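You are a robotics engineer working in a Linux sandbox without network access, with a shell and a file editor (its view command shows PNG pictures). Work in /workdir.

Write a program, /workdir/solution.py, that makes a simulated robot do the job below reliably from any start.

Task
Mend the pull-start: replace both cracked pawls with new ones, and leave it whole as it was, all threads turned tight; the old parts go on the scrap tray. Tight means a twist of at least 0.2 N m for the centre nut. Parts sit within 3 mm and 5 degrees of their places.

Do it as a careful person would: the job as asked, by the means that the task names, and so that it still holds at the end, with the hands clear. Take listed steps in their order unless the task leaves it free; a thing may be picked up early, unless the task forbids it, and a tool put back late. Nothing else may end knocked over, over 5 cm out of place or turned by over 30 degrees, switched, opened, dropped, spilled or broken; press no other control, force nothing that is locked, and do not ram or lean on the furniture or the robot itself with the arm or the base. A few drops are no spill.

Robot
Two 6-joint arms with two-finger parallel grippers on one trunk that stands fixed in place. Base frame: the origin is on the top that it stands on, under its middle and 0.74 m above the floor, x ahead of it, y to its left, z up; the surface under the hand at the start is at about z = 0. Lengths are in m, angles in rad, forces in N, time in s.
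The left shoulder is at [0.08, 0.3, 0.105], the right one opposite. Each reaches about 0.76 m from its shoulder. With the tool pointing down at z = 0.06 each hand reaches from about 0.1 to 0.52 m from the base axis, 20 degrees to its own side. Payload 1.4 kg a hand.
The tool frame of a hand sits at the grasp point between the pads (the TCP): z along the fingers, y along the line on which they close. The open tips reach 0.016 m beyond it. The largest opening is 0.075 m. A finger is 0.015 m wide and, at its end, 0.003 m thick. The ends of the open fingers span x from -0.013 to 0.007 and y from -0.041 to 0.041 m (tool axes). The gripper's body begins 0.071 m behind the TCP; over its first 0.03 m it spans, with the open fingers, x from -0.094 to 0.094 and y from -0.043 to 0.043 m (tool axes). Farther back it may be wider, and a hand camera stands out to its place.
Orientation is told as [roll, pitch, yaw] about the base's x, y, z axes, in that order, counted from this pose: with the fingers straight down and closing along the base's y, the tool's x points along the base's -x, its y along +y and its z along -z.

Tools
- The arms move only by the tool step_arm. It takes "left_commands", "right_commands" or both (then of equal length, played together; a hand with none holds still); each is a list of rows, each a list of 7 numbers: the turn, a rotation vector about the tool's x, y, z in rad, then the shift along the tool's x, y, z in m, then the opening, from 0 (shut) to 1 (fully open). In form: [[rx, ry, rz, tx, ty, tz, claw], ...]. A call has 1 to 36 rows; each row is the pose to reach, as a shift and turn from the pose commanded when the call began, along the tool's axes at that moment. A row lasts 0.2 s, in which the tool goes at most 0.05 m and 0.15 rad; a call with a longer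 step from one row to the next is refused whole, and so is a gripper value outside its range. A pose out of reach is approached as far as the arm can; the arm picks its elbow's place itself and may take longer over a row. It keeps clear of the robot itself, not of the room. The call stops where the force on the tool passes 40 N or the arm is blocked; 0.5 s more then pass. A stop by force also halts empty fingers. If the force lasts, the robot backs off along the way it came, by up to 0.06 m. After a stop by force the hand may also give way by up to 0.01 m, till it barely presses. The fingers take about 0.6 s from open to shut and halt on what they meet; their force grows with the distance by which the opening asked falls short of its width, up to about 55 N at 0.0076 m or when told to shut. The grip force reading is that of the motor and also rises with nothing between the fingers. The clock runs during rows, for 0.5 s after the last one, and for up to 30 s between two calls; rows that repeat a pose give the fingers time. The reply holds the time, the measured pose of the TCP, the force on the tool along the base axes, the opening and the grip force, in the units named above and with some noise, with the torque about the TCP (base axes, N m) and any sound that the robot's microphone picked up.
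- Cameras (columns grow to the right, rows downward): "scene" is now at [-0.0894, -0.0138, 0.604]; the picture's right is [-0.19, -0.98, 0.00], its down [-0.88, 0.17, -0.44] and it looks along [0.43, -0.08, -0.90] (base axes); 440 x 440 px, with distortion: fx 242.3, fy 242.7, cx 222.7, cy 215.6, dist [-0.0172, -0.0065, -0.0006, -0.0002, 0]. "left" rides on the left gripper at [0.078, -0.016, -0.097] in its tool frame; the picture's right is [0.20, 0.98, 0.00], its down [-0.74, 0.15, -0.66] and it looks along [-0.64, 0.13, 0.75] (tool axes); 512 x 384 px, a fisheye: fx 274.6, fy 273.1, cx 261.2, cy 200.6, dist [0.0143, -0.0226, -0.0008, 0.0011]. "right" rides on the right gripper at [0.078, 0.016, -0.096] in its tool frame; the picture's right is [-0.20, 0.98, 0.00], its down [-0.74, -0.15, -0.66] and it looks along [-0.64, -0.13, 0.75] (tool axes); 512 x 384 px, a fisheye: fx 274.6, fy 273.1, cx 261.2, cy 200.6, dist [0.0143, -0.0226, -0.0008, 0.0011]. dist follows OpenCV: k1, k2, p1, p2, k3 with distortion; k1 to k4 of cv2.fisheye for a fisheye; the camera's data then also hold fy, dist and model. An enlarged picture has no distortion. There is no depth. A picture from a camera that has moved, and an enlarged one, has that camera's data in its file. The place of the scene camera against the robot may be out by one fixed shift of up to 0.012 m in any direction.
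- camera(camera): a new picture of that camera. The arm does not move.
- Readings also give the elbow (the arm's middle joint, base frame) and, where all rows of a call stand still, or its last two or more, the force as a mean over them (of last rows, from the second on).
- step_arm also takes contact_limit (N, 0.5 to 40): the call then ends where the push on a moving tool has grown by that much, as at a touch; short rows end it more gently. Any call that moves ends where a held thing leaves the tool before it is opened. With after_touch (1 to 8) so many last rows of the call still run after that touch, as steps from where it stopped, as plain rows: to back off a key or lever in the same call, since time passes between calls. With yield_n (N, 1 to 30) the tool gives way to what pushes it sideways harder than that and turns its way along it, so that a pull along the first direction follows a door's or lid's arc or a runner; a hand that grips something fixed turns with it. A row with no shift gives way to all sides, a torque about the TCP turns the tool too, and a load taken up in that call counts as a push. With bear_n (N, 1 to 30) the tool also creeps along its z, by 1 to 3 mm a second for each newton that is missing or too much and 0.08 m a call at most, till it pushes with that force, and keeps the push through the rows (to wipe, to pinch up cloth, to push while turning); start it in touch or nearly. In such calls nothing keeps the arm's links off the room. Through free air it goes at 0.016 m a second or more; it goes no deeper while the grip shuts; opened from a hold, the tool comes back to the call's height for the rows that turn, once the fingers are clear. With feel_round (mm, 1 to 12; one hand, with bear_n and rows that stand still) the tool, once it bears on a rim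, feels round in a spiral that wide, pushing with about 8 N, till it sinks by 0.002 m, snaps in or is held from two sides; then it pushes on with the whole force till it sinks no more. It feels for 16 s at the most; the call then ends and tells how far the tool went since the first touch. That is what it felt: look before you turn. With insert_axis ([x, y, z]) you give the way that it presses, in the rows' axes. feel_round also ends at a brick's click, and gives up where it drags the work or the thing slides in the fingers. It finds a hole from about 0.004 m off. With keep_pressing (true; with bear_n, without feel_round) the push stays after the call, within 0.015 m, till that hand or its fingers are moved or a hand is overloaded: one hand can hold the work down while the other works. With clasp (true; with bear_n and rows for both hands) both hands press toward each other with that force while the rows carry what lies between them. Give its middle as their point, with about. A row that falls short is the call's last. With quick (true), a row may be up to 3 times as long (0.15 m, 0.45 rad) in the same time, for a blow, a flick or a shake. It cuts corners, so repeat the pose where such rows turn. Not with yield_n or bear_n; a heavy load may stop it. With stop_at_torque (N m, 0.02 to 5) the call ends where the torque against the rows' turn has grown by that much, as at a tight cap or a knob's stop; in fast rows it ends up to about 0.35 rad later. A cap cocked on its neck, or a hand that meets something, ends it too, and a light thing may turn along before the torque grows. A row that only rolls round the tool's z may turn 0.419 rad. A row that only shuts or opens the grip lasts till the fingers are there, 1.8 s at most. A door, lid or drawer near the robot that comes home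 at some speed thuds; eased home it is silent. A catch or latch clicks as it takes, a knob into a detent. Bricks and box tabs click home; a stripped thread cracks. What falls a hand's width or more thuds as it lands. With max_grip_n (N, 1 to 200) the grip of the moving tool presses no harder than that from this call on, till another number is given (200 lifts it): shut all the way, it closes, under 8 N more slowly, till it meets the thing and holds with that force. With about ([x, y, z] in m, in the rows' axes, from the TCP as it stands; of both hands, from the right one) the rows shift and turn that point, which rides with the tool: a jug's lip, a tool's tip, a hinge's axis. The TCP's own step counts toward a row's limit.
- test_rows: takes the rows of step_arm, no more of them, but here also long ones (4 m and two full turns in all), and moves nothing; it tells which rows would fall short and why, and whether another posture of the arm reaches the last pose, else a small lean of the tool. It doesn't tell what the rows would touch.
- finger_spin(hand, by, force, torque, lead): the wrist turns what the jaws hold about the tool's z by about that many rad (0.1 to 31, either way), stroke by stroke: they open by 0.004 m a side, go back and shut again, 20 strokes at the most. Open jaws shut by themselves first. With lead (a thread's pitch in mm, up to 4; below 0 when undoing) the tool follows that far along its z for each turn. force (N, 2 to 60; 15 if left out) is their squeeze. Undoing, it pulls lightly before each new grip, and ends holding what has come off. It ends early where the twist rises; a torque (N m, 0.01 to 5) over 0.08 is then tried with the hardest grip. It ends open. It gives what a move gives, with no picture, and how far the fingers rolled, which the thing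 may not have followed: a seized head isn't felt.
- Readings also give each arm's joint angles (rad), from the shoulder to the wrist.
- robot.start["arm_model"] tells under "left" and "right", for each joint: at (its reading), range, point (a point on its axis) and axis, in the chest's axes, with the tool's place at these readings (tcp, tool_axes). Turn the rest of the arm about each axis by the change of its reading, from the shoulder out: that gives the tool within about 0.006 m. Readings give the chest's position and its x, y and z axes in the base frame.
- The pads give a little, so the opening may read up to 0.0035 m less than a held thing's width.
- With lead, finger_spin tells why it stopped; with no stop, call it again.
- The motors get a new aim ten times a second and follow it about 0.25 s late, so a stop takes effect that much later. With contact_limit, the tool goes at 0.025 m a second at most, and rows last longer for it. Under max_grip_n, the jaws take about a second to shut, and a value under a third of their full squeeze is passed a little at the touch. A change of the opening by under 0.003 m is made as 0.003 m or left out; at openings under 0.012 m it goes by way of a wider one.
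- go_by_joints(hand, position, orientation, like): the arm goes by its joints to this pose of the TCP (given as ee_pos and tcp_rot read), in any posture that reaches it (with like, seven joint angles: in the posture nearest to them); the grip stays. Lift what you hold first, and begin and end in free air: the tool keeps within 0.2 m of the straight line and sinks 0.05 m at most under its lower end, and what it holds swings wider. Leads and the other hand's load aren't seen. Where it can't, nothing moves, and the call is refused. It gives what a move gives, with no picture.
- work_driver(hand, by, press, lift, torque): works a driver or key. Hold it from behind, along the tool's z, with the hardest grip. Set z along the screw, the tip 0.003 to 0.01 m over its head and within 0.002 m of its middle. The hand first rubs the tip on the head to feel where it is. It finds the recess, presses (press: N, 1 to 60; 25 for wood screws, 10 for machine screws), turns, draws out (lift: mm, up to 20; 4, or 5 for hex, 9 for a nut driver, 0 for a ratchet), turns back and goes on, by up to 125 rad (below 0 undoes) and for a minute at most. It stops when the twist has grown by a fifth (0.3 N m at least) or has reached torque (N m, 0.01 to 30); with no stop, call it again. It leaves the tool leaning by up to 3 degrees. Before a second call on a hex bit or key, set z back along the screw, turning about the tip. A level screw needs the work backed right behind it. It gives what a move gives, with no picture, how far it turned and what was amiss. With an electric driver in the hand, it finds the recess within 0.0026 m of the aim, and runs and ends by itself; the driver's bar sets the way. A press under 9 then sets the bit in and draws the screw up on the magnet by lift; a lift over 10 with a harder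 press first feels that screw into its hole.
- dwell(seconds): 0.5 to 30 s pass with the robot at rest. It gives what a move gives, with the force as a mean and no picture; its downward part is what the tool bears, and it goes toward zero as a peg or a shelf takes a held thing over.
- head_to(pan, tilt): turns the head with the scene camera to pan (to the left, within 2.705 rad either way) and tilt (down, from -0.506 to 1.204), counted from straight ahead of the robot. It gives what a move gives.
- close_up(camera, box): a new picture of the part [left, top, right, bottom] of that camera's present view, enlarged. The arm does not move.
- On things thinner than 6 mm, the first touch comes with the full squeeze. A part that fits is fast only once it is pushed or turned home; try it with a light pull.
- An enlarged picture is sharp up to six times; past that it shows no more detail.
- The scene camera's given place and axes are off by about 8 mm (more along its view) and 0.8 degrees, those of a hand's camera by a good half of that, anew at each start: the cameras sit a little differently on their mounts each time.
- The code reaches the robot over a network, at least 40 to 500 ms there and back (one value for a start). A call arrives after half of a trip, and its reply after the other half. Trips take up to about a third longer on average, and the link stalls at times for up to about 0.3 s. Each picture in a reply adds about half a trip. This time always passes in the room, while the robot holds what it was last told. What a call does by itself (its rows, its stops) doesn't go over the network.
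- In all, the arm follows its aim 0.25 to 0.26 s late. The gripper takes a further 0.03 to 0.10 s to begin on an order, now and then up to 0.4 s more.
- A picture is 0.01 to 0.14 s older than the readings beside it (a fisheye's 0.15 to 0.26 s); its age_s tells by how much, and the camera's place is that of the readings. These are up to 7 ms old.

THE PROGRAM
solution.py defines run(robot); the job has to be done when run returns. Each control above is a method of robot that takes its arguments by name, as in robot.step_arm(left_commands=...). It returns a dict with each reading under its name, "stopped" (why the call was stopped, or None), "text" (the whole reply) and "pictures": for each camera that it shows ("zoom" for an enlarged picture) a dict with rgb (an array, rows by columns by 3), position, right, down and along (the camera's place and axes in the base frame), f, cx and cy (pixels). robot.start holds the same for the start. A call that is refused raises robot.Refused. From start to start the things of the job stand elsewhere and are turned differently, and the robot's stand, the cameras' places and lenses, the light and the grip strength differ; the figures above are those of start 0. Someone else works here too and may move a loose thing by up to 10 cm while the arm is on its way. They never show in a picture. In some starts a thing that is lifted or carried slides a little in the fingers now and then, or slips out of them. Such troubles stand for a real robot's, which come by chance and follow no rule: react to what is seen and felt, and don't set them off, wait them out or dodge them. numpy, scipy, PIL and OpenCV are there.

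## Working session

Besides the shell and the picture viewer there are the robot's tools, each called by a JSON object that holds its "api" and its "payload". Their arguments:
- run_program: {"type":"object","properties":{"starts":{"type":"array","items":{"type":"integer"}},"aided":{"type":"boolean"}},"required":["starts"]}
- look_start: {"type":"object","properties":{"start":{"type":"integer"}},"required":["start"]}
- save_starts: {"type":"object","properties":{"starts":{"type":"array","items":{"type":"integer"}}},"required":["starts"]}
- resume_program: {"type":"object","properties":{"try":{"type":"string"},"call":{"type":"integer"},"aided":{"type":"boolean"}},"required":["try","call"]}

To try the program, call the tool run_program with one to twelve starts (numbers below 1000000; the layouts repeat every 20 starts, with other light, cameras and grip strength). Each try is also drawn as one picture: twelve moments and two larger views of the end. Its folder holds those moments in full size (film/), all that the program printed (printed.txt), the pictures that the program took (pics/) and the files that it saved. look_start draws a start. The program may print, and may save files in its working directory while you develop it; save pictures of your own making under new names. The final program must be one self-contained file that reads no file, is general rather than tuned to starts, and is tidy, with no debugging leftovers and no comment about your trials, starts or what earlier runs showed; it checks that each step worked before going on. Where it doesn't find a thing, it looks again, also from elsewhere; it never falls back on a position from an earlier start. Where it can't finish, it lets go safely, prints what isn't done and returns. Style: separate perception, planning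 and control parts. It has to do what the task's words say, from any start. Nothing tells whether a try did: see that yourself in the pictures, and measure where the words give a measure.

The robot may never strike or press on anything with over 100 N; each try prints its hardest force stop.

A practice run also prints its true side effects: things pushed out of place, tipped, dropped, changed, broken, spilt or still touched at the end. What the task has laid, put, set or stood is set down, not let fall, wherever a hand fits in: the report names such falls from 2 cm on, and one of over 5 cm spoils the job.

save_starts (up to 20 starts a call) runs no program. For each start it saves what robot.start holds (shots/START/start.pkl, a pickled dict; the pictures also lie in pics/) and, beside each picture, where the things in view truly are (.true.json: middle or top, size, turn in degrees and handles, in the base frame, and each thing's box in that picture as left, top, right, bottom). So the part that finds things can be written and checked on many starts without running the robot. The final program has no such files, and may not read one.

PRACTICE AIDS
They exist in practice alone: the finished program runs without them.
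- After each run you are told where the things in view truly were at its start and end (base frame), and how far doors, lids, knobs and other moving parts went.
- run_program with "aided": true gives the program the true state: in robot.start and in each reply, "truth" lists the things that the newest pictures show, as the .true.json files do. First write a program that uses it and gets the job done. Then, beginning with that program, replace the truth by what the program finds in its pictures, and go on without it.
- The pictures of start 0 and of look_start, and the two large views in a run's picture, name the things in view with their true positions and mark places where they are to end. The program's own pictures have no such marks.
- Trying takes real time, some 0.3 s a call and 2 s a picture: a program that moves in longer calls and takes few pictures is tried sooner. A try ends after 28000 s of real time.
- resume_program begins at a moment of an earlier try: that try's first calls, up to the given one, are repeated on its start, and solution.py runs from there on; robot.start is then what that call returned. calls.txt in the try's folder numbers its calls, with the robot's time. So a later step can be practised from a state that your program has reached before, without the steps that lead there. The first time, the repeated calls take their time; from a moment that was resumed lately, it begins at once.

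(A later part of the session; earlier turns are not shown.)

```bash
cd /workdir; cat exp/hold.py dev/build.py dev/devhead.py dev/ed.py dev/env.py dev/fits.py; ls runs
```

```text
K = np.array([70, 70, 70, 10, 10, 7.5])
def tr(arm):
    d = {t['name']: t for t in arm.reply.get('truth', [])}
    h, n = d.get('pull-start'), d.get('centre nut')
    return (h and h['yaw'], n and n['yaw'], n and n['centre'])
def joint_move(arm, end):
    n = int(arm.longest_step([arm.joints, end]) * 1.3) + 2
    arm.follow([arm.joints + (end - arm.joints) * (k + 1) / n for k in range(n)])
def photo(job):
    arm = job.arms[1]; q = arm.joints.copy()
    base = shift(0.36, -0.16, 0.28) @ turn(UP * 25 * DEG) @ POINTING_DOWN @ turn([0, -65 * DEG, 0])
    for roll in (90, 0):
        end = arm.solve(base @ turn(UP * roll * DEG), q + np.eye(6)[5] * -roll * DEG)
        if end is None: note("no photo", roll); continue
        joint_move(arm, end)
        job.head.take(); job.head.enlarge(carry(arm.pose, (0, 0, -0.11)), 0.17)
        record("photo", pose=arm.pose)
    joint_move(arm, q)
LEAN = 40 * DEG
def hold(job):
    h = job.handler; hand = h.hands[1]; arm = hand.arm; housing = job.bench.housing
    h.use(hand)
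    def tool():
        return housing.pose @ turn(UP * 60 * DEG) @ shift(-0.0833, 0, 0.0206) @ POINTING_DOWN @ turn([0, -LEAN, 0]) @ shift(z=-TIP)
    note("margin", arm.margin(tool()), "camera", carry(tool(), (0.078, 0.016, -0.096)))
    h.travel(hand, raised(tool(), 0.07), 0.034); hand.look()
    arm.move(raised(tool(), 0.03), pace=0.4); hand.look()
    note("rest", arm.lower(tool()) / MM, arm.force)
    arm.home_in(tool(), 1 * MM)
    hand.take(); hand.whole.pose = arm.pose @ arm.mount; hand.enlarge(arm.pose[:3, 3], 0.04)
    arm.set_opening(0, max_grip_n=40)
    note("lug", arm.opening / MM, arm.force, arm.reply["right_grasp_force"], tr(arm))
    hand.take(); hand.whole.pose = arm.pose @ arm.mount; hand.enlarge(arm.pose[:3, 3], 0.04)
    housing.touched = True
    h.at_work = None
def tighten(job):
    t = job.turner; right = job.arms[1]
    def stroke(way, step, **options):
        mid = wrap(-30 * DEG - job.arms[0].bearing(t.housing.pose))
        height = t.ready(mid - way * 20 * DEG); arm = t.hand.arm
        arm.set_opening(0, max_grip_n=200)
        note("gripped", arm.opening / MM, arm.reply["left_grasp_force"], tr(arm))
        edges = np.linspace(mid - way * 20 * DEG, mid + way * 20 * DEG, 2 if options else 9)
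        for a, b in zip(edges, edges[1:]):
            aims = t.sweep(a, b, height, 0, step)
            done = arm.play(aims + aims[-1:] * 5, **options)
            note("S", way, options, "roll", round((arm.roll(arm.pose) - mid) / DEG, 1), "F", arm.force, "M", arm.moment, "RF", np.array(arm.reply["right_ft_force"]), round(arm.opening / MM, 1), tr(arm), str(arm.reply["stopped"])[:60])
            if not done: break
        t.housing.touched = True
    stroke(1, 0.05)
    job.head.take(); job.head.enlarge(carry(t.housing.pose, (0, -0.03, 0.12)), 0.2)
    for torque in (0.15, 0.15, 0.25, 0.25, 0.35, 0.35):
        stroke(-1, 0.03, stop_at_torque=torque)
    stroke(-1, 0.05); stroke(-1, 0.05); stroke(1, 0.05)
    t.hand.arm.set_opening(t.OPEN); job.handler.park()
    right.read(t.hand.arm.reply); right.set_opening(0.034); right.move(raised(right.pose, 0.04), pace=0.3)
    job.handler.at_work = job.handler.hands[1]
def warm(job): job.handler.use(job.handler.hands[0])
Job.steps = lambda job: [("stock", job.take_stock), ("photo", lambda: photo(job)), ("warm", lambda: warm(job)), ("hold", lambda: hold(job)), ("tighten", lambda: tighten(job))]
"""build.py [experiment.py] | build.py --final"""
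import sys,glob,re
def source(dev=True,upto='99'):
    parts=[open(f).read() for f in sorted(glob.glob('/workdir/src/*.py')) if f.split('/')[-1][:2]<=upto]
    if dev: parts.insert(1,open('/workdir/dev/devhead.py').read())
    s=''.join(parts)
    if not dev: s=''.join(l for l in s.splitlines(True) if not l.rstrip().endswith('# DEV'))
    return s
if __name__=='__main__':
    args=sys.argv[1:]
    if '--final' in args: s=source(False)
    else:
        s=source(); calls=0
        if '--resume' in args:
            i=args.index('--resume'); run,step=args[i+1],int(args[i+2]); del args[i:i+3]
            import pickle
            snap=[e for e in pickle.load(open(f'/workdir/runs/{run}/log.pkl','rb'))['log'] if e['kind']=='snapshot' and e['number']==step][0]
            s=s.replace('    job = Job(robot)\n','    job = None\n')+f"\nRESUME = ({step}, {snap['state']!r})\n"; calls=snap['call']; print('resume',run,'at call',calls)
        s+=''.join('\n\n'+open(f).read() for f in args)
        s+=f"""

_run = run
def run(robot):
    robot = Counting(robot, {calls})
    try:
        _run(robot)
    finally:
        note("== END call", robot.calls, "t", robot.t, time.strftime("%H:%M:%S"))
        dump(robot)
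"""
    compile(s,'solution.py','exec'); open('/workdir/solution.py','w').write(s); print(len(s.splitlines()),'lines')


import pickle, time
np.set_printoptions(precision=2, suppress=True, linewidth=220)
LOG = []
def record(kind, **fields):
    LOG.append(dict(kind=kind, **fields))
def note(*words):
    LOG.append(dict(kind="note", text=" ".join(str(w) for w in words)))
def dm(twist):
    return np.asarray(twist) / spread(1, 1)
def dump(robot):
    pickle.dump(dict(log=LOG, start=dict(robot.start)), open("log.pkl", "wb"))
    open("notes.txt", "w").write("\n".join(e["text"] for e in LOG if e["kind"] == "note") + "\n")
def pack(view):
    return dict(rgb=view.rgb.astype(np.uint8), f=view.focal[0], fy=view.focal[1], cx=view.centre[0] + 0.5, cy=view.centre[1] + 0.5, model=view.model,
                dist=view.dist, right=view.told_pose[:3, 0], down=view.told_pose[:3, 1], along=view.told_pose[:3, 2], position=view.told_pose[:3, 3], pose=view.pose.copy())
def unpack(p):
    view = View(p); view.pose = p["pose"].copy(); return view

import io, base64, zlib
RESUME = None
STOP_AFTER = 99
SKIP = ()
class Counting:
    def __init__(self, robot, calls=0):
        self._robot, self.calls, self.start, self.Refused, self.t = robot, calls, robot.start, robot.Refused, 0
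    def __getattr__(self, name):
        method = getattr(self._robot, name)
        def call(**options):
            self.calls += 1
            try:
                reply = method(**options)
            except self.Refused as e:
                note("REFUSED", name, str(e)[:300]); raise
            self.t = reply.get("time_s", self.t)
            extra = [l[:200] for l in reply.get("text", "").split("\n") if l and not l.startswith(("left", "right", "chest", "head", "time", "stops so far", "stopped in"))]
            if name == "step_arm" and (extra or reply.get("stopped")): note("TEXT", self.calls, reply.get("stopped"), extra)
            if "truth" in reply: record("truth", call=self.calls, truth=reply["truth"])
            return reply
        return call
def snapshot(job):
    names = {id(v): k for k, v in globals().items() if isinstance(v, (type, tuple)) and k.isidentifier()}
    class P(pickle.Pickler):
        def persistent_id(self, o):
            if isinstance(o, Counting): return "robot"
            if isinstance(o, View) or (isinstance(o, dict) and "text" in o): return "none"
            if id(o) in names and (isinstance(o, Kind) or isinstance(o, type) and o.__module__ == Kind.__module__): return "g:" + names[id(o)]
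    f = io.BytesIO(); P(f, 2).dump(job); return base64.b85encode(zlib.compress(f.getvalue())).decode()
def restore(text, robot):
    class U(pickle.Unpickler):
        def persistent_load(self, p): return robot if p == "robot" else None if p == "none" else globals()[p[2:]]
    return U(io.BytesIO(zlib.decompress(base64.b85decode(text)))).load()
def resumed(job, robot):
    return (job, 0) if RESUME is None else (restore(RESUME[1], robot), RESUME[0])
def skip(job, number, first, name):
    if number < first or number > STOP_AFTER or number in SKIP: return True
    robot = job.head.robot
    note("== STEP", number, name, "call", robot.calls, "t", robot.t, time.strftime("%H:%M:%S"))
    try: record("snapshot", number=number, call=robot.calls, state=snapshot(job))
    except Exception as e: note("no snapshot", repr(e))
    dump(robot)
    return False
def ed(name,*pairs):
    import glob
    p=glob.glob(f'/workdir/src/{name}*')[0]; s=open(p).read()
    for a,b in zip(pairs[::2],pairs[1::2]):
        assert s.count(a)==1,(p,s.count(a),a)
        s=s.replace(a,b)
    open(p,'w').write(s)
def between(name,start,end,new):
    import glob
    p=glob.glob(f'/workdir/src/{name}*')[0]; s=open(p).read()
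    assert s.count(start)==1,(p,s.count(start),start)
    i=s.index(start); j=s.index(end,i+len(start)) if end else len(s)
    open(p,'w').write(s[:i]+new+s[j:])
import sys,glob; sys.path.insert(0,'/workdir/dev')
import build
exec(compile(build.source(),'src','exec'))
from mont import mont
def load(run):
    return pickle.load(open(sorted(glob.glob(f'/workdir/runs/{run}*/log.pkl'))[-1],'rb'))
class Fake:
    def __init__(s,start): s.start=start
def overlay(view,outline,pose,hidden=None,gamma=0.7,scale=1,img=None,col=(255,0,255)):
    if img is None: img=cv2.resize((255*(view.rgb/255)**gamma).astype(np.uint8),None,fx=scale,fy=scale,interpolation=cv2.INTER_CUBIC)
    e=outline.visible(view,pose,hidden)
    for p in view.pixels(e.points,pose): cv2.circle(img,tuple(int(round(v*16)) for v in (p+.5)*scale-.5),10,col,-1,cv2.LINE_AA,4)
    return img
def rectify(view,pose,xs,ys,res=0.1e-3,gamma=0.7,grid=None):
    X,Y=np.meshgrid(np.arange(xs[0],xs[1],res),np.arange(ys[1],ys[0],-res))
    P=view.pixels(np.stack([X,Y,0*X],-1),pose).astype(np.float32)
    img=cv2.remap((255*(view.rgb/255)**gamma).astype(np.uint8),P[...,0],P[...,1],cv2.INTER_CUBIC)
    if grid:
        for gx in np.arange(np.ceil(xs[0]/grid)*grid,xs[1],grid):
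            for gy in np.arange(np.ceil(ys[0]/grid)*grid,ys[1],grid):
                cv2.circle(img,(int(round((gx-xs[0])/res)),int(round((ys[1]-gy)/res))),2 if abs(gx)>1e-9 and abs(gy)>1e-9 else 3,(0,255,255),-1)
    return img
def views(run):
    return [(unpack(e['view']),e) for e in load(run)['log'] if e['kind']=='view']
exec(open('/workdir/dev/env.py').read())
KINDS={k.name:k for k in (NEW_PAWL,OLD_PAWL,RETAINER,WASHER,NUT,TRAY)}
def fits(run):
    """(zoom view, whole view, whole entry, fit entry) for each logged fit"""
    out=[]; whole=zoom=None
    for e in load(run)['log']:
        if e['kind']=='view':
            if 'joints' in e: whole=e
            else: zoom=e
        elif e['kind']=='fit': out.append((unpack(zoom['view']),unpack(whole['view']),whole,e))
    return out
def hid_of(w,we): return behind_fingers(w.pose@inverse(we['mount']),we['opening'],w.pose[:3,3])
def label(img,t):
    cv2.putText(img,t,(4,16),cv2.FONT_HERSHEY_SIMPLEX,0.55,(255,255,0),1,cv2.LINE_AA); return img
002_start1
003_start1
004_start1
005_start1
005_start2
005_start3
006_start1
007_start2
007_start3
008_start0
008_start15
008_start2
008_start4
008_start7
008_start9
009_start0
009_start15
009_start2
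009_start4
009_start5
009_start9
010_start0
010_start2
010_start3
010_start5
011_start0
011_start2
011_start3
```

View /workdir/start0/pics/000_scene.png

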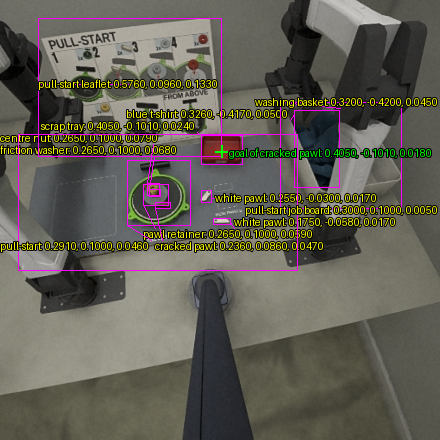

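```bash
cd /workdir; ls runs/009_start0; cut -c1-150 runs/009_start0/notes.txt | grep -v "^rim\|   home" | head -150
```

```text
calls.txt
film
film.png
log.pkl
notes.txt
pics
printed.txt
solution.py
== STEP 0 find the parts call 0 t 0 12:30:26
head scrap tray [  -1.     -0.8    78.11  403.25 -105.98   11.64] 0.7
head new pawl [  0.16  -0.21 -99.39 175.76 -61.96  11.  ] 0.94
head new pawl [ -0.22  -0.02 137.57 256.54 -35.13  11.06] 0.81
== STEP 1 undo the centre nut call 10 t 5.5 12:30:49
fingers left [ 0.23  0.09 -0.2   7.07 -3.78 -6.87] 0.88
fingers left [ 0.22  0.13 -0.02  0.02  0.06 -0.25] 0.77
   nut at [-0.14  0.23  0.4   0.3  71.78] 1.0 housing [0. 0. 0.]
   nut at [-0.13  0.15  0.32  0.27 71.62] 0.98 housing [0. 0. 0.]
stroke 1 0.38 True roll 115 F [ 3.3 -1.   1.8] M [ 0.08  0.22 -0.07] 26.1 None
   nut at [-0.13  0.12  0.29  0.28 72.38] 1.0 housing [0.17 0.1  0.29]
stroke 1 0.38 True roll 115 F [1.5 0.1 2.5] M [-0.06 -0.02 -0.01] 26.7 None
   nut at [-0.13  0.17  0.33  0.25 73.19] 0.98 housing [0.33 0.88 0.74]
stroke 1 0.38 True roll 115 F [ 1.5 -0.2  1.8] M [ 0.03 -0.11 -0.05] 26.7 None
   nut at [-0.12  0.1   0.34  0.3  73.95] 1.0 housing [0.45 0.74 0.44]
stroke 1 0.38 True roll 115 F [ 1.8 -1.3  1.5] M [ 0.11  0.12 -0.04] 26.1 None
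   nut at [-0.06  0.09  0.29  0.26 74.66] 1.0 housing [0.54 1.15 0.62]
stroke 1 0.38 True roll 115 F [ 2.2 -1.9  0.6] M [ 0.02  0.05 -0.07] 27.1 None
   nut at [-0.06  0.11  0.29  0.24 75.32] 0.98 housing [0.82 1.04 0.95]
stroke 1 0.38 True roll 115 F [2.2 0.2 1.1] M [-0.03 -0.07 -0.08] 26.4 None
   nut at [-0.06  0.1   0.35  0.3  76.3 ] 0.99 housing [1.19 0.88 1.35]
stroke 1 0.38 True roll 115 F [ 2.6 -0.4  0. ] M [ 0.04  0.01 -0.07] 26.4 None
   pull -0.0 [-0.9 -0.5 -5.9]
   nut at [-0.05  0.1   0.35  0.27 77.21] 1.0 housing [1.14 1.06 2.24]
stroke 1 0.38 True roll 115 F [1.3 1.1 1.4] M [-0.09 -0.01 -0.05] 27.1 None
   pull -0.0 [ 0.  -0.9 -5.7]
   nut at [-0.08  0.11  0.34  0.4  77.97] 1.0 housing [1.6  0.93 2.67]
stroke 1 0.38 True roll 115 F [ 2.5 -1.4  1.5] M [ 0.    0.01 -0.05] 26.4 None
   pull 0.4 [-1.  -0.2 -6.2]
   nut at [-0.08  0.12  0.32  0.41 78.69] 0.99 housing [1.67 0.65 3.04]
stroke 1 0.38 True roll 115 F [1.2 0.7 0.7] M [-0.05 -0.02 -0.04] 26.7 None
   pull 2.8 [ 0.4 -0.5 -1.8]
== STEP 2 set the nut aside call 88 t 138.4 12:37:45
down nut 1.4 [-0.4 -0.2  0.4]
locate nut [ 0.03  0.03 -0.01 -0.89 -0.26 -0.47] 1.0
   floor 0.5 [-0.02  0.    0.01 -0.01  0.01 -0.08]
== STEP 3 take the washer off call 94 t 148.0 12:38:11
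leg washer left 0.23 True [ -3.93  -9.48 -44.88] [ 60.   333.9  275.21  11.  ]
locate washer [-0.02 -0.15 -5.85 -1.11  0.75  1.31] 1.0
grip washer 26.1 [-0.04 -0.48 -0.22 -0.82  0.35 -0.47]
down washer 2.8 [-0.7 -1.1  3. ]
locate washer [-0.   -0.18  4.03 -0.71  0.11  2.13] 1.0
   floor -2.1 [ 0.03  0.06 -0.02  0.17 -0.08  0.71]
== STEP 4 take the retainer off call 108 t 170.9 12:39:03
leg retainer left 0.24 True [ -3.93  -9.48 -44.88] [ 60.   289.28 335.5   11.  ]
locate retainer [-0.04  0.03 -0.03 -0.5  -0.4   0.43] 0.99
grip retainer 22.8 [ 0.03 -0.06  0.07 -0.44 -0.17  0.  ]
down retainer 2.1 [1.2 0.  1.9]
locate retainer [ 0.16 -0.13 -0.26  1.08 -0.93 -0.67] 0.94
   floor 0.7 [-0.02 -0.03  0.01 -0.06  0.03 -0.23]
== STEP 5 scrap the first cracked pawl call 123 t 196.1 12:39:56
leg cracked pawl right 0.15 True [ 31.26  -0.   177.27] [ 168.11  398.3  -129.46   13.64]
fingers right [ 0.03  0.11 -0.19  0.47  1.52  1.76] 0.89
fingers right [ 0.07  0.16  0.1  -0.15  0.14 -0.13] 0.82
locate cracked pawl [ 0.02 -0.25 -0.26  3.03 -0.47  1.22] 0.72
grip cracked pawl 11.9 [ 0.13 -0.02 -0.16  0.12  0.06  0.6 ]
locate scrap tray [ 0.18  0.83 -0.13 -1.66  1.18 -0.97] 0.91
down cracked pawl 3.0 [3.3 1.9 1.1]
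locate cracked pawl [ 0.04 -0.06 -0.07 -2.97  0.07  0.55] 0.83
== STEP 6 scrap the second cracked pawl call 154 t 243.8 12:41:33
leg cracked pawl left 0.17 False [ 0. 10.  0.] [ 30.   226.65 -84.12  11.  ]
locate cracked pawl [ 0.01 -0.29 -0.05 -0.48 -0.4   0.6 ] 0.96
grip cracked pawl 12.2 [ 0.08  0.07  0.13 -0.41 -0.16  0.78]
down cracked pawl 1.3 [-0.7 -0.7 -1. ]
locate cracked pawl [ 0.05 -0.34 -0.03 -0.24 -0.39 -0.85] 0.98
   floor 0.9 [ 0.06  0.01  0.01  0.1  -0.05 -0.5 ]
leg cracked pawl right 0.27 True [0. 0. 0.] [  77.96  396.76 -130.84   12.64]
locate cracked pawl [-0.16  0.18  0.36  0.39 -0.29  1.11] 0.97
   floor -0.8 [-0.03 -0.02 -0.01 -0.16  0.09  0.22]
grip cracked pawl 12.2 [ 0.08 -0.03 -0.09  0.64 -0.18  0.04]
locate scrap tray [ 1.24 -0.69  0.24  0.43 -3.16 -2.36] 0.77
down cracked pawl 3.8 [-0.8  0.5  1.8]
locate cracked pawl [-0.06 -0.04  0.01  0.05  0.63  3.12] 0.87
== STEP 7 fit the first new pawl call 189 t 306.2 12:43:38
leg new pawl left 0.15 True [0. 0. 0.] [ 76.19 294.47 112.01  41.  ]
locate new pawl [-0.22 -0.61 -0.37 -0.88 -0.62  0.11] 0.95
   floor -0.1 [ 0.    0.   -0.    0.   -0.    0.05]
grip new pawl 12.2 [-0.08  0.22  0.12 -0.37 -0.14 -0.04]
held new pawl 2 [ 0.03 -0.18  0.17 -0.11 -0.04 -0.02] 0.97
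enter new pawl 2.7 [-0.29 -0.02 -0.05  0.18  0.71  7.66] [-0.8 -1.3  0.7]
held new pawl 2 [-0.01 -0.05 -0.03  0.07 -0.   -0.1 ] 0.92
enter new pawl 1.0 [-0.31 -0.32 -0.26 -0.81  0.57  5.94] [ 0.5 -1.7  0. ]
seated new pawl 1.8 [-0.46 -0.39 -0.23 -0.5   0.44  0.3 ] [ 1.7 -0.6  0.7]
locate new pawl [ 0.15 -0.3  -0.57 -0.42 -0.22  0.76] 0.92
== STEP 8 fit the second new pawl call 221 t 361.1 12:45:15
leg new pawl right 0.25 False [0. 0. 0.] [  0.   197.02 -23.93  11.  ]
locate new pawl [ 0.19 -0.48 -0.13 -0.86  0.4   0.8 ] 0.99
   floor -0.9 [ 0.02 -0.03  0.02 -0.08 -0.01  0.12]
grip new pawl 12.2 [ 0.37 -0.04  0.22  0.67 -0.81 -0.46]
down new pawl 2.1 [0.4 0.7 0.8]
locate new pawl [-0.13 -0.36 -0.38  0.8  -0.11  0.49] 1.0
   floor -0.5 [-0.02 -0.01 -0.02 -0.05  0.    0.08]
leg new pawl left 0.26 True [0. 0. 0.] [-103.75  238.5    83.98   41.  ]
locate new pawl [ 0.14  0.11 -0.04  0.41  0.05 -0.33] 1.0
   floor -0.1 [-0.   -0.   -0.   -0.01  0.01  0.01]
grip new pawl 12.2 [ 0.08 -0.06  0.01 -0.19 -0.1   0.75]
held new pawl 2 [-0.11 -0.19  0.07 -0.28 -0.1  -0.23] 0.93
enter new pawl 1.1 [-0.13 -0.12  0.04 -0.3   0.28  6.14] [-0.2  0.5  0.3]
seated new pawl 1.7 [-0.03  0.07 -0.3  -0.2   0.68  0.24] [0.1 0.7 1.7]
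locate new pawl [-0.06 -0.42 -0.34 -0.57 -0.58  0.32] 0.91
== STEP 9 fit the retainer call 255 t 427.8 12:47:06
leg retainer left 0.24 True [ -3.93  -9.48 -44.88] [  1.2  267.08  98.15  53.  ]
locate retainer [-0.01 -0.13 -0.07 -0.44  0.88 -0.01] 0.95
   floor 0.4 [-0.01 -0.01  0.   -0.03  0.01 -0.13]
grip retainer 22.8 [-0.09 -0.19  0.06 -0.46 -0.33 -0.97]
held retainer 6 [ 0.7  -1.49  0.07 -1.98  0.04  1.46] 0.83
enter retainer -0.2 [-0.03  0.01  0.01  2.98  0.05 22.6 ] [ 1.2 -2.2  0.4]
seated retainer 1.7 [-0.02  0.11 -0.14 -0.46  0.86  0.29] [0.1 0.7 0.1]
locate retainer [ 0.   -0.02 -0.   -0.14 -0.26  0.52] 0.93
== STEP 10 fit the washer call 271 t 455.0 12:47:51
leg washer left 0.23 True [ -3.93  -9.48 -44.88] [  1.34 267.27  98.5   65.  ]
locate washer [ 0.07 -0.04  6.68 -1.23  0.56  0.84] 0.94
   floor -2.2 [ 0.02  0.03 -0.01  0.12 -0.02  0.57]
grip washer 25.7 [-0.24  0.21  0.04  0.09 -0.26  0.25]
held washer 2 [-2.76  0.81  0.    5.3  -0.2  -1.39] 1.0
held washer 2 [-0.13 -0.1  -0.    0.15  0.02 -0.18] 1.0
enter washer -1.7 [-0.   -0.29 -0.02  0.92 -0.23  9.25] [ 0.1  0.6 -1.2]
seated washer 1.1 [ 0.   -0.18 -0.01 -0.96  0.72 -0.22] [ 1.5 -1.3  4.4]
locate washer [-0.07 -0.17 -4.54 -2.07  1.68  1.87] 1.0
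leg washer left 0.24 True [ -3.93  -9.48 -44.88] [  1.21 267.03  98.07  65.  ]
locate washer [0.11 0.1  7.1  0.33 0.08 0.04] 1.0
grip washer 25.7 [ 0.03  0.21 -0.11  0.33  0.06  0.52]
held washer 2 [-0.01 -0.24 -0.    1.12 -0.03 -2.04] 1.0
enter washer 0.7 [ 0.04  0.2  -0.12  1.55 -0.16 11.62] [ 0.5 -0.5  0.6]
seated washer 2.2 [ 0.03  0.35  0.   -0.54  0.37  0.84] [ 0.1  0.4 -0.2]
locate washer [ 0.   -0.14  6.01 -1.3   0.49  1.41] 1.0
== STEP 11 start the nut call 312 t 511.6 12:49:36
leg nut left 0.23 True [ -3.93  -9.48 -44.88] [  1.27 266.84  98.2   79.5 ]
locate nut [-0.11 -0.09 -0.03  0.34  0.38 -0.05] 0.99
   floor 0.4 [-0.01  0.    0.    0.03  0.04 -0.07]
grip nut 27.1 [-0.01  0.25  0.17  0.3  -0.29  0.  ]
held nut 2 [ 0.38 -1.58 -0.    1.29  0.2  -0.66] 0.99
enter nut 1.5 [ 0.03  0.11 -0.05 -0.69  0.49 -1.88] [0.4 0.3 1.6]
locate nut [ 0.06 -0.02 -0.04 -0.21  0.11 -0.59] 1.0
== STEP 12 tighten the nut call 330 t 537.8 12:50:20
   nut at [ 0.16  0.03  0.21 -0.38 79.11] 1.0 housing [ 1.56 -1.78  2.89]
   nut at [ 0.13  0.03  0.12 -0.54 78.83] 0.94 housing [ 1.56 -1.78  2.89]
stroke -1 0.19 True roll -114 F [ 0.6 -1.9  2.7] M [-0.04  0.04  0.03] 27.1 None
   nut at [ 0.12  0.01  0.09 -0.41 78.13] 0.94 housing [ 1.46 -1.98  2.25]
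stroke -1 0.38 True roll -115 F [ 1.8 -2.6  1. ] M [0.06 0.11 0.04] 26.4 None
   nut at [ 0.1   0.02  0.12 -0.31 77.36] 0.98 housing [ 0.9  -1.9   1.99]
stroke -1 0.38 True roll -115 F [ 0.  -1.8  0.9] M [-0.15 -0.14  0.05] 27.1 None
   nut at [ 0.11  0.04  0.05 -0.41 76.68] 0.93 housing [ 0.8  -1.7   2.02]
stroke -1 0.38 True roll -115 F [ 0.7 -1.5  0.5] M [-0.03  0.03  0.04] 26.7 None
   nut at [ 0.12  0.09  0.03 -0.37 75.8 ] 0.95 housing [ 0.71 -1.99  1.96]
stroke -1 0.38 True roll -115 F [ 1.4 -0.9  0.7] M [-0.11 -0.01  0.06] 26.4 None
   nut at [ 0.1   0.06  0.07 -0.36 74.92] 0.98 housing [ 0.63 -1.57  2.26]
stroke -1 0.38 True roll -115 F [ 0.2 -2.5  1. ] M [0.   0.04 0.06] 27.1 None
   nut at [ 0.17 -0.02  0.1  -0.39 73.97] 0.98 housing [ 0.62 -1.44  1.94]
stroke -1 0.1 True roll -115 F [ 1.3 -2.3  0.9] M [0.2  0.05 0.09] 26.7 None
```

```bash
cd /workdir; for s in 2 5; do echo "#### $s"; cut -c1-140 runs/009_start$s/notes.txt | grep -v "^rim\|   home\|nut at\|^stroke\|floor" | grep -n -B8 -A12 "LOST\|HINDERED" | head -60; done; head -12 runs/009_start2/notes.txt | cut -c1-140
```

```text
#### 2
45-locate scrap tray [-0.55 -0.32 -0.09  2.39  4.95  1.73] 0.92
46-down cracked pawl 2.7 [ 2.1 -1.2  1.3]
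47-locate cracked pawl [ 0.02  0.33 -0.    0.63 -0.35  1.51] 0.84
48-== STEP 7 fit the first new pawl call 185 t 325.7 12:47:32
49-leg new pawl left 0.26 True [0. 0. 0.] [ 75.79 284.88 170.07  41.  ]
50-locate new pawl [  0.39  -0.15 -40.15   5.36 -15.76 -15.96] 0.32
51-locate new pawl [-0.18  0.12 10.86 16.36 12.15 -1.57] 0.0
52-locate new pawl [  -0.25   -0.14 -130.55   -1.3    20.82   -0.48] 0.0
53:LOST new pawl
54-head new pawl [  0.15  -0.29 -45.05 214.18 -60.21  11.  ] 0.98
55-leg new pawl left 0.19 True [  0. -10.   0.] [ 75.79 284.88 170.07  41.  ]
56-locate new pawl [-0.15 -0.24 -0.12 -1.43 -1.15  0.12] 1.0
57-grip new pawl 12.0 [-0.09  0.03  0.31  0.14 -0.23 -0.1 ]
58-held new pawl 2 [ 0.2  -0.05 -0.38  0.21 -0.19  0.13] 0.91
59-enter new pawl -0.6 [ 0.23  0.02 -0.1   0.76  0.47  4.29] [-0.6 -0.4  0.7]
60-seated new pawl 1.5 [-0.3  -0.14  0.04 -0.31  0.99  0.01] [-0.1 -0.8  1.4]
61-locate new pawl [-0.08 -0.46  0.19 -1.18 -0.43  0.39] 0.93
62-== STEP 8 fit the second new pawl call 215 t 378.6 12:48:45
63-leg new pawl left 0.17 True [ 0. 10.  0.] [-104.24  228.59  142.38   41.  ]
64-locate new pawl [ 0.19 -0.91 -0.39  1.1   0.79  1.56] 0.99
65-grip new pawl 12.0 [ 0.04  0.08  0.01 -0.14 -0.66  0.62]
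#### 5
87-grip washer 25.8 [ 0.15 -0.45 -0.29 -0.84 -0.4  -0.55]
88-held washer 2 [ 0.   -0.41  0.    0.44 -0.05 -0.73] 1.0
89-held washer 2 [ 0.17  0.07  0.   -0.1   0.09  0.04] 1.0
90-enter washer 0.7 [-0.22 -0.01  0.05 -0.48  0.09 11.71] [-0.1  0.2 -0.3]
91-seated washer 1.5 [-0.05 -0.04 -0.17 -0.3  -0.45  0.02] [ 0.8 -0.8  0.4]
92-locate washer [ 0.08  0.04  0.1  -0.11 -0.16  0.02] 0.98
93-== STEP 11 start the nut call 302 t 457.2 12:48:42
94-leg nut left 0.23 True [ -3.93  -9.48 -44.88] [  4.73 268.85  51.2   79.5 ]
95:LOST nut
96-head nut [  0.08  -0.03   2.08 220.54 296.57  11.  ] 1.0
97-leg nut left 0.21 True [ 0.  0. 45.] [  4.73 268.85  51.2   79.5 ]
98-locate nut [-0.04  0.06 -0.    0.88  1.04  0.41] 1.0
99-grip nut 26.0 [-0.04  0.02 -0.1  -0.39 -0.21  0.4 ]
100-held nut 2 [ 0.04 -2.41  0.   -0.54 -0.06 -1.59] 0.97
101-enter nut 3.1 [-0.04 -0.11  0.02  0.49  0.55 -0.36] [-1.1 -0.1  2.2]
102-locate nut [ 0.05 -0.04 -4.84 -0.05 -1.45  1.91] 1.0
103-== STEP 12 tighten the nut call 328 t 492.1 12:49:39
104-TEXT 394 stopped in row 10 (left hand): the torque grew by the amount asked; the commanded pose is now the measured one []
105-   tighten 0.04 lag -0.029 F [ 2.5 -2.5  4.7] M [0.17 0.05 0.15] None
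106-   tighten 0.065 lag -0.041 F [ 0.8 -2.7  4. ] M [0.24 0.14 0.1 ] None
107-   tighten 0.09 lag -0.039 F [ 1.9 -2.8  4.3] M [0.26 0.08 0.13] None
== STEP 0 find the parts call 0 t 0 12:34:08
head scrap tray [ -0.61  -1.44  44.05 372.7  -42.42  12.33] 0.58
head new pawl [  0.09  -0.2  -48.72 153.13 -23.71  11.09] 0.99
head new pawl [ -0.36   0.07 176.41 158.79 -71.2   11.18] 0.99
head scrap tray [ -0.52  -1.53  44.29 372.08 -36.59  12.46] 0.55
head new pawl [  0.12  -0.17 -48.73 152.59 -17.86  11.1 ] 0.96
head new pawl [ -0.32   0.08 176.14 158.48 -65.06  11.2 ] 1.0
head scrap tray [ -0.55  -1.19  44.39 371.91 -41.7   12.42] 0.61
head new pawl [  0.1   -0.18 -48.77 153.42 -22.68  11.1 ] 0.98
head new pawl [ -0.31   0.05 176.3  159.11 -69.98  11.16] 1.0
== STEP 1 undo the centre nut call 28 t 22.3 12:36:55
fingers left [ 0.17  0.11  0.09 -1.35  6.83  1.  ] 0.96
```

```bash
cd /workdir; tail -25 runs/009_start0/notes.txt | cut -c1-170; echo; cat runs/011_start0/notes.txt | grep -v "^rim\|   home" | cut -c1-200 | sed -n 8,70p
```

```text
rim left 11.7 162 0.76 [ 0.04  0.05 -0.27  1.93 -9.13  0.21]
   nut at [ 0.08 -0.01  0.1  -0.25 71.29] 1.0 housing [ 7.56  7.23 54.77]
rim left 1.5 156 0.81 [ 0.01  0.05 -0.   -0.18 -0.17  0.18]
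   nut at [ 0.16 -0.05  0.08 -0.36 71.38] 0.98 housing [ 7.56  7.23 54.77]
   home 0 [-0.25 -0.15  0.06  0.29  0.81  0.7 ]
stroke -1 0.1 True roll -115 F [ 0.3 -1.7  1.4] M [-0.06 -0.01  0.12] 27.1 None
rim left 12.9 169 0.9 [ 0.09  0.13 -5.17 -0.19  3.14  0.  ]
   nut at [ 0.16  0.    0.17 -0.4  71.45] 0.85 housing [ 2.39 10.26 53.7 ]
   home 1 [ 0.32  0.18  0.08  0.71  0.01 -0.96]
TEXT 668 stopped in row 12 (left hand): the torque grew by the amount asked; the commanded pose is now the measured one []
stroke -1 0.1 False roll 58 F [-0.3  0.9  0.3] M [-0.03 -0.06 -0.1 ] 26.1 stopped in row 12 (left hand): the torque grew by the amount asked; the commanded pose is now th
   tighten 0.04 lag -0.03 F [ 1.6 -0.9  5.1] M [0.22 0.05 0.09] None
   tighten 0.065 lag -0.042 F [ 0.9 -0.4  5. ] M [0.16 0.01 0.12] None
   tighten 0.09 lag -0.042 F [ 1.6 -0.7  5.9] M [0.25 0.08 0.2 ] None
   tighten 0.115 lag -0.044 F [ 0.2 -1.8  4.8] M [0.2  0.05 0.16] None
   tighten 0.14 lag -0.044 F [-0.1 -0.5  4.7] M [0.14 0.05 0.15] None
   tighten 0.165 lag -0.043 F [ 0.4 -1.3  4.6] M [0.2  0.04 0.17] None
   tighten 0.19 lag -0.042 F [ 0.5 -1.5  4.6] M [ 0.17 -0.01  0.16] None
   tighten 0.215 lag -0.046 F [ 1.4 -2.5  4.5] M [0.21 0.04 0.14] None
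   tighten 0.24 lag -0.048 F [ 1.2 -2.   5.5] M [0.02 0.02 0.21] None
   tighten 0.265 lag -0.045 F [ 1.5 -3.4  6.3] M [0.22 0.03 0.14] None
   tighten 0.29 lag -0.054 F [ 2.3 -1.6  6.1] M [0.18 0.07 0.18] None
   tighten 0.315 lag -0.049 F [ 1.7 -2.   4.4] M [0.25 0.03 0.19] None
   tighten 0.34 lag -0.046 F [ 0.9 -3.2  5.2] M [0.2  0.05 0.17] None
== END call 684 t 1184.7 13:21:52

fingers left [ 0.23  0.13 -0.07  0.02  0.03 -0.26] 0.76
== STEP 3 hold call 29 t 43.3 13:45:48
fingers right [ 0.    0.06 -0.14  0.45  1.52  1.75] 0.89
fingers right [ 0.06  0.23  0.07 -0.13  0.15 -0.14] 0.76
margin 0.7236666780869947 camera [ 0.15 -0.08  0.06]
rest -1.547910266104069 [ 1.5  0.5 -0.9]
lug 20.5 [ 0.   1.1 -0.4] 33.0 (-90.0, -90.0, [0.265, 0.1, 0.079])
== STEP 4 tighten call 54 t 81.0 13:46:49
   nut at [-0.08 -0.1  -0.28  0.11 71.52] 1.0 housing [-0.49  0.03  0.13]
   nut at [-0.08 -0.06 -0.06  0.33 71.5 ] 1.0 housing [-0.49  0.03  0.13]
gripped 26.1 54.6 (-91.0, -91.0, [0.265, 0.101, 0.079])
S 1 {} roll -15.6 F [-1.1  0.9  0.3] M [-0.1   0.01 -0.09] RF [ 0.1 -0.1 -0.2] 26.1 (-91.0, -86.0, [0.265, 0.1, 0.079]) None
S 1 {} roll -10.5 F [-0.5 -0.4 -0.1] M [-0.15  0.01 -0.07] RF [ 0.9  0.2 -0.9] 26.1 (-91.0, -81.0, [0.265, 0.1, 0.079]) None
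S 1 {} roll -5.4 F [ 2.2 -2.   2.4] M [-0.01  0.1  -0.01] RF [-0.4  0.4 -0.8] 26.1 (-91.0, -76.0, [0.265, 0.1, 0.079]) None
S 1 {} roll -0.6 F [ 2.6 -1.   1.9] M [-0.04  0.14 -0.07] RF [-0.9 -0.3 -0.2] 26.1 (-91.0, -71.0, [0.265, 0.1, 0.079]) None
S 1 {} roll 5.0 F [ 2.1 -2.9  0.6] M [ 0.21  0.05 -0.07] RF [-0.8  0.5 -0.1] 26.1 (-91.0, -65.0, [0.265, 0.1, 0.079]) None
S 1 {} roll 9.8 F [ 0.6 -0.8  1.1] M [-0.1  -0.09 -0.04] RF [ 0.8  0.3 -0.2] 26.1 (-91.0, -60.0, [0.265, 0.1, 0.079]) None
S 1 {} roll 14.7 F [ 2.9 -1.8  3.1] M [ 0.21  0.12 -0.12] RF [-0.7 -0.3 -0.3] 26.1 (-91.0, -55.0, [0.265, 0.1, 0.079]) None
S 1 {} roll 19.7 F [ 1.6 -1.8  2.6] M [ 0.11  0.   -0.05] RF [-0.6 -0.3  0.7] 26.1 (-91.0, -50.0, [0.265, 0.1, 0.079]) None
   nut at [ 0.12 -0.13 -0.36 -0.09 71.7 ] 0.99 housing [-0.73 -0.04 -0.28]
gripped 26.1 54.3 (-91.0, -49.0, [0.265, 0.1, 0.079])
S -1 {'stop_at_torque': 0.15} roll -19.4 F [ 0.  -1.   2.8] M [-0.02  0.01  0.07] RF [-0.4 -1.  -0.7] 25.7 (-91.0, -87.0, [0.265, 0.1, 0.079]) None
   nut at [ 0.08 -0.11 -0.26 -0.11 71.55] 0.98 housing [-0.51  1.13  0.8 ]
gripped 26.1 55.0 (-91.0, -87.0, [0.265, 0.101, 0.079])
TEXT 82 stopped in row 13 (left hand): the torque grew by the amount asked; the commanded pose is now the measured one []
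S -1 {'stop_at_torque': 0.15} roll 2.1 F [ 0.1 -0.6 -0.9] M [ 0.03  0.04 -0.04] RF [-0.5 -0.6  1.3] 25.7 (-91.0, -101.0, [0.265, 0.101, 0.079]) stopped in row 13 (left hand): the torque grew by the am
   nut at [ 0.08 -0.12 -0.25 -0.17 71.34] 0.99 housing [-0.47  1.51  1.47]
gripped 26.7 55.2 (-91.0, -101.0, [0.265, 0.101, 0.079])
TEXT 88 stopped in row 3 (left hand): the torque grew by the amount asked; the commanded pose is now the measured one []
S -1 {'stop_at_torque': 0.25} roll 19.6 F [1.4 0.  0.2] M [ 0.01  0.09 -0.1 ] RF [-0.6 -1.7 -0.3] 26.7 (-91.0, -101.0, [0.266, 0.101, 0.079]) stopped in row 3 (left hand): the torque grew by the amoun
   nut at [ 0.13 -0.07 -0.17 -0.13 71.45] 0.98 housing [-0.97  1.47  1.28]
gripped 26.7 55.0 (-91.0, -101.0, [0.266, 0.101, 0.079])
TEXT 93 stopped in row 4 (left hand): the torque grew by the amount asked; the commanded pose is now the measured one []
S -1 {'stop_at_torque': 0.25} roll 19.6 F [-0.5 -0.4  0. ] M [-0.03 -0.13 -0.1 ] RF [ 0.3 -1.1 -0.5] 26.7 (-91.0, -103.0, [0.266, 0.101, 0.079]) stopped in row 4 (left hand): the torque grew by the am
   nut at [ 0.12 -0.12 -0.27 -0.15 71.29] 1.0 housing [-0.98  2.28  1.15]
gripped 26.7 55.0 (-91.0, -102.0, [0.266, 0.101, 0.079])
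TEXT 98 stopped in row 14 (left hand): the torque grew by the amount asked; the commanded pose is now the measured one []
S -1 {'stop_at_torque': 0.35} roll 2.3 F [ 1.  -0.2 -0.8] M [ 0.03 -0.01 -0.06] RF [-0.1 -1.   2. ] 26.7 (-97.0, -119.0, [0.27, 0.099, 0.079]) stopped in row 14 (left hand): the torque grew by the amo
   nut at [ 0.08 -0.11 -0.28 -0.08 71.41] 0.99 housing [ 2.22  6.24 -0.65]
gripped 25.7 54.9 (-97.0, -119.0, [0.27, 0.099, 0.079])
TEXT 105 stopped in row 5 (left hand): the torque grew by the amount asked; the commanded pose is now the measured one []
S -1 {'stop_at_torque': 0.35} roll 17.4 F [ 0.3 -0.3 -0.2] M [-0.01 -0.03 -0.02] RF [-0.4 -1.4  1.8] 25.7 (-97.0, -120.0, [0.271, 0.099, 0.079]) stopped in row 5 (left hand): the torque grew by the am
   nut at [ 0.05 -0.16 -0.26 -0.12 71.31] 0.98 housing [ 1.63  6.77 -0.97]
gripped 25.7 55.5 (-97.0, -120.0, [0.271, 0.099, 0.079])
S -1 {} roll 16.9 F [-1.9  0.2 -0.2] M [ 0.07 -0.03  0.29] RF [-0.6 -1.  -0.6] 25.7 (-97.0, -120.0, [0.271, 0.099, 0.079]) None
S -1 {} roll 12.7 F [-0.8 -0.1  0.3] M [0.17 0.13 0.43] RF [-0.9  0.8  0.5] 25.7 (-100.0, -124.0, [0.273, 0.098, 0.079]) None
S -1 {} roll 8.5 F [ 0.2  1.7 -0.1] M [0.01 0.17 0.52] RF [-0.6  1.5 -0.2] 25.7 (-102.0, -128.0, [0.274, 0.096, 0.079]) None
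S -1 {} roll 3.9 F [0.2 0.9 0.5] M [-0.01  0.29  0.58] RF [-0.9 -0.3  0.4] 25.7 (-104.0, -132.0, [0.275, 0.096, 0.079]) None
S -1 {} roll -1.0 F [-0.1  0.7  0.6] M [0.09 0.15 0.59] RF [-1.1  1.5 -0.3] 25.7 (-107.0, -137.0, [0.277, 0.094, 0.079]) None
TEXT 115 stopped in row 7 (right hand): the held thing left the tool; the commanded pose is now the measured one []
S -1 {} roll -9.3 F [0.1 0.7 0. ] M [-0.09  0.18  0.24] RF [-2.1  1.   1.7] 25.7 (-113.0, -145.0, [0.28, 0.094, 0.079]) stopped in row 7 (right hand): the held thing left the tool;
   nut at [ 0.03 -0.03 -0.11  0.02 71.73] 1.0 housing [ 1.65 15.7  -4.78]
   nut at [ 0.1  -0.13 -0.27 -0.17 71.44] 0.99 housing [ 1.65 15.7  -4.78]
gripped 26.4 55.0 (-114.0, -145.0, [0.28, 0.094, 0.079])
S -1 {} roll 15.9 F [-1.9  1.8 -0.6] M [-0.07 -0.02  0.12] RF [-0.1 -0.5  0.9] 26.4 (-117.0, -149.0, [0.28, 0.095, 0.079]) None
S -1 {} roll 10.8 F [-0.7  3.1  0. ] M [-0.06  0.    0.11] RF [-0.2  0.3 -0.3] 26.4 (-122.0, -154.0, [0.28, 0.096, 0.079]) None
S -1 {} roll 5.8 F [-0.5  1.9  0.1] M [-0.04 -0.03  0.18] RF [-0.3  0.5 -0.6] 26.4 (-127.0, -159.0, [0.28, 0.096, 0.079]) None
S -1 {} roll 1.0 F [-2.4  1.9 -0.5] M [-0.05 -0.03  0.16] RF [ 1.  -0.9  0.1] 26.4 (-132.0, -163.0, [0.28, 0.095, 0.079]) None
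S -1 {} roll -3.8 F [0.5 1.5 0.1] M [-0.04  0.01  0.16] RF [-0.2 -0.4  0.2] 26.4 (-137.0, -168.0, [0.28, 0.095, 0.079]) None
S -1 {} roll -9.4 F [-0.5  2.5  0.5] M [-0.05  0.09  0.14] RF [-0.3 -0.5 -0.7] 26.4 (-143.0, -174.0, [0.281, 0.096, 0.079]) None
S -1 {} roll -14.1 F [ 1.  -0.3  0.8] M [-0.01  0.06  0.21] RF [-0.2  0.2 -0.1] 26.4 (-148.0, -179.0, [0.281, 0.095, 0.079]) None
S -1 {} roll -19.0 F [ 2.3 -0.3 -0.7] M [0.   0.11 0.13] RF [0.  0.1 0.9] 26.4 (-153.0, 176.0, [0.28, 0.095, 0.079]) None
   nut at [-0.02 -0.14 -0.32  0.18 71.58] 1.0 housing [-0.87 14.67 -6.13]
```

```bash
cd /workdir; for r in 009_start4 009_start9 008_start7 008_start9 008_start4; do echo "#### $r"; cut -c1-125 runs/$r/notes.txt | grep -v "^rim\|   home\|nut at\|^stroke\|floor" | grep "new pawl\|LOST\|HIND\|TEXT" | head -22; tail -2 runs/$r/printed.txt | cut -c1-150; done
```

```text
#### 009_start4
head new pawl [   7.1    -7.3   -40.6   178.86 -156.88    0.24] 0.82
head new pawl [  -0.05   -0.18   23.74  243.67 -151.02   11.03] 0.94
== STEP 7 fit the first new pawl call 171 t 303.3 12:43:35
leg new pawl left 0.11 False [  0. -10.   0.] [  0.   226.23 -56.43  11.  ]
locate new pawl [-11.31  -8.73  -1.53  -8.19  -1.55  15.05] 0.65
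leg new pawl left 0.11 False [  0. -10.   0.] [  0.   226.23 -56.43  11.  ]
locate new pawl [ 1.56 -2.5  -0.38  0.01  1.34 -0.51] 0.64
grip new pawl 0.0 [ 0.13 -0.29  0.26 -0.04 -0.76 -0.49]
leg new pawl left 0.11 False [  0. -10.   0.] [  0.   226.23 -56.43  11.  ]
locate new pawl [ 8.97 -1.35 -0.31 -0.35  1.95 -0.24] 0.67
grip new pawl 0.0 [-0.14 -0.12  0.39 -0.63  0.07 -0.81]
leg new pawl left 0.11 False [  0. -10.   0.] [  0.   226.23 -56.43  11.  ]
locate new pawl [ 0.25  0.67  0.14  0.08 -0.16  1.62] 0.66
grip new pawl 0.0 [-0.05  0.04  0.44  0.42 -0.09  0.42]
leg new pawl left 0.11 False [  0. -10.   0.] [  0.   226.23 -56.43  11.  ]
locate new pawl [-0.59 -0.14  0.04  0.17 -0.19 -0.15] 0.65
grip new pawl 0.0 [-0.05  0.    0.02  0.02  0.26  0.59]
leg new pawl left 0.11 False [  0. -10.   0.] [  0.   226.23 -56.43  11.  ]
locate new pawl [ 1.4  -0.47  0.02 -0.08  0.52 -0.21] 0.67
grip new pawl 0.0 [ 0.09 -0.06  0.07 -0.12 -0.34 -0.2 ]
leg new pawl left 0.11 False [  0. -10.   0.] [  0.   226.23 -56.43  11.  ]
locate new pawl [-5.33  1.08  0.   -0.05 -0.7   0.05] 0.65
Could not fit the first new pawl: after several tries, it did not succeed.
Not done: fit the first new pawl; fit the second new pawl; fit the retainer; fit the washer; start the nut; tighten the nut.
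#### 009_start9
head new pawl [  0.08  -0.24 -76.55 305.79 -76.26  11.03] 0.98
head new pawl [  -0.     -0.06   -4.97  189.81 -106.92   -0.04] 0.74
== STEP 7 fit the first new pawl call 201 t 350.0 12:44:48
Could not fit the first new pawl: no hand has room and reach for the new pawl.
Not done: fit the first new pawl; fit the second new pawl; fit the retainer; fit the washer; start the nut; tighten the nut.
#### 008_start7
head new pawl [ -28.12   16.51  167.39  132.92 -102.65   10.13] 1.0
head new pawl [-13.36  15.48   9.61 182.84 -63.65   4.2 ] 0.95
leg new pawl left 0.25 True [  0.   0. 180.] [ 60.   239.8  -36.92  11.  ]
locate new pawl [-13.06   5.16  -0.25   0.06  -1.79  -0.91] 0.91
grip new pawl 12.2 [ 0.14 -0.17 -0.05  0.17  0.54 -0.08]
held new pawl 1 [ 0.18 -3.32 -0.31  0.69  0.3   1.22] 0.87
down new pawl 4.1 [-1.1  2.4  0.9]
locate new pawl [-1.97  0.   -0.28 -1.89 -1.36 -2.12] 0.99
leg new pawl left 0.27 True [0. 0. 0.] [  0.   239.8  -36.92  11.  ]
locate new pawl [  7.75 -13.94   0.75   5.35   5.11  -1.64] 0.82
grip new pawl 12.6 [-0.22 -0.14 -0.15 -1.21 -0.4   6.43]
held new pawl 8 [-1.13  1.13 -0.62 -0.1   1.47  1.87] 0.71
down new pawl -5.4 [-1.9  3.6 -0.4]
locate new pawl [  0.41  -0.12  -0.39 -10.09  -2.54   1.14] 1.0
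Could not tray: a thing is not to be seen.
Not done: tray.
#### 008_start9
head new pawl [ -10.19  -22.63   -3.74  193.82 -107.96    7.38] 1.0
head new pawl [  0.54  -0.53 -76.89 307.33 -76.67  10.4 ] 0.8
leg new pawl right 0.26 True [0. 0. 0.] [  0.   252.42 -35.32  11.  ]
locate new pawl [3.59 4.68 0.17 0.87 1.17 2.87] 0.97
grip new pawl 12.2 [ 0.02 -0.   -0.19  0.17  0.16 -0.01]
held new pawl 8 [ 0.45 -2.74 -0.37 -0.34  0.36  1.37] 0.84
down new pawl 3.7 [-1.2 -2.3  0.2]
locate new pawl [-3.57  0.34  0.02  1.33 -1.65 -1.42] 0.91
leg new pawl right 0.28 True [  0.   0. 180.] [180.   327.42 -35.19  11.  ]
locate new pawl [-0.43  0.11  0.25  0.61 -1.78  3.52] 1.0
grip new pawl 12.2 [ 0.08  0.   -0.37 -0.33 -0.57  0.  ]
held new pawl 1 [ 0.46 -0.42 -0.62 -1.36 -0.19  0.19] 0.96
down new pawl 3.1 [1.  1.3 0.2]
locate new pawl [ 4.35 -0.36  0.05 -1.03  2.09  0.56] 0.9
Could not tray: the right arm cannot reach a place.
Not done: tray.
#### 008_start4
head new pawl [   2.32   -0.71  -41.01  181.65 -159.77   -0.51] 1.0
head new pawl [  -0.49   -0.18   23.68  245.31 -151.39   10.8 ] 0.84
Could not r0: no hand has room and reach for the new pawl.
Not done: r0; r1; tray.
```

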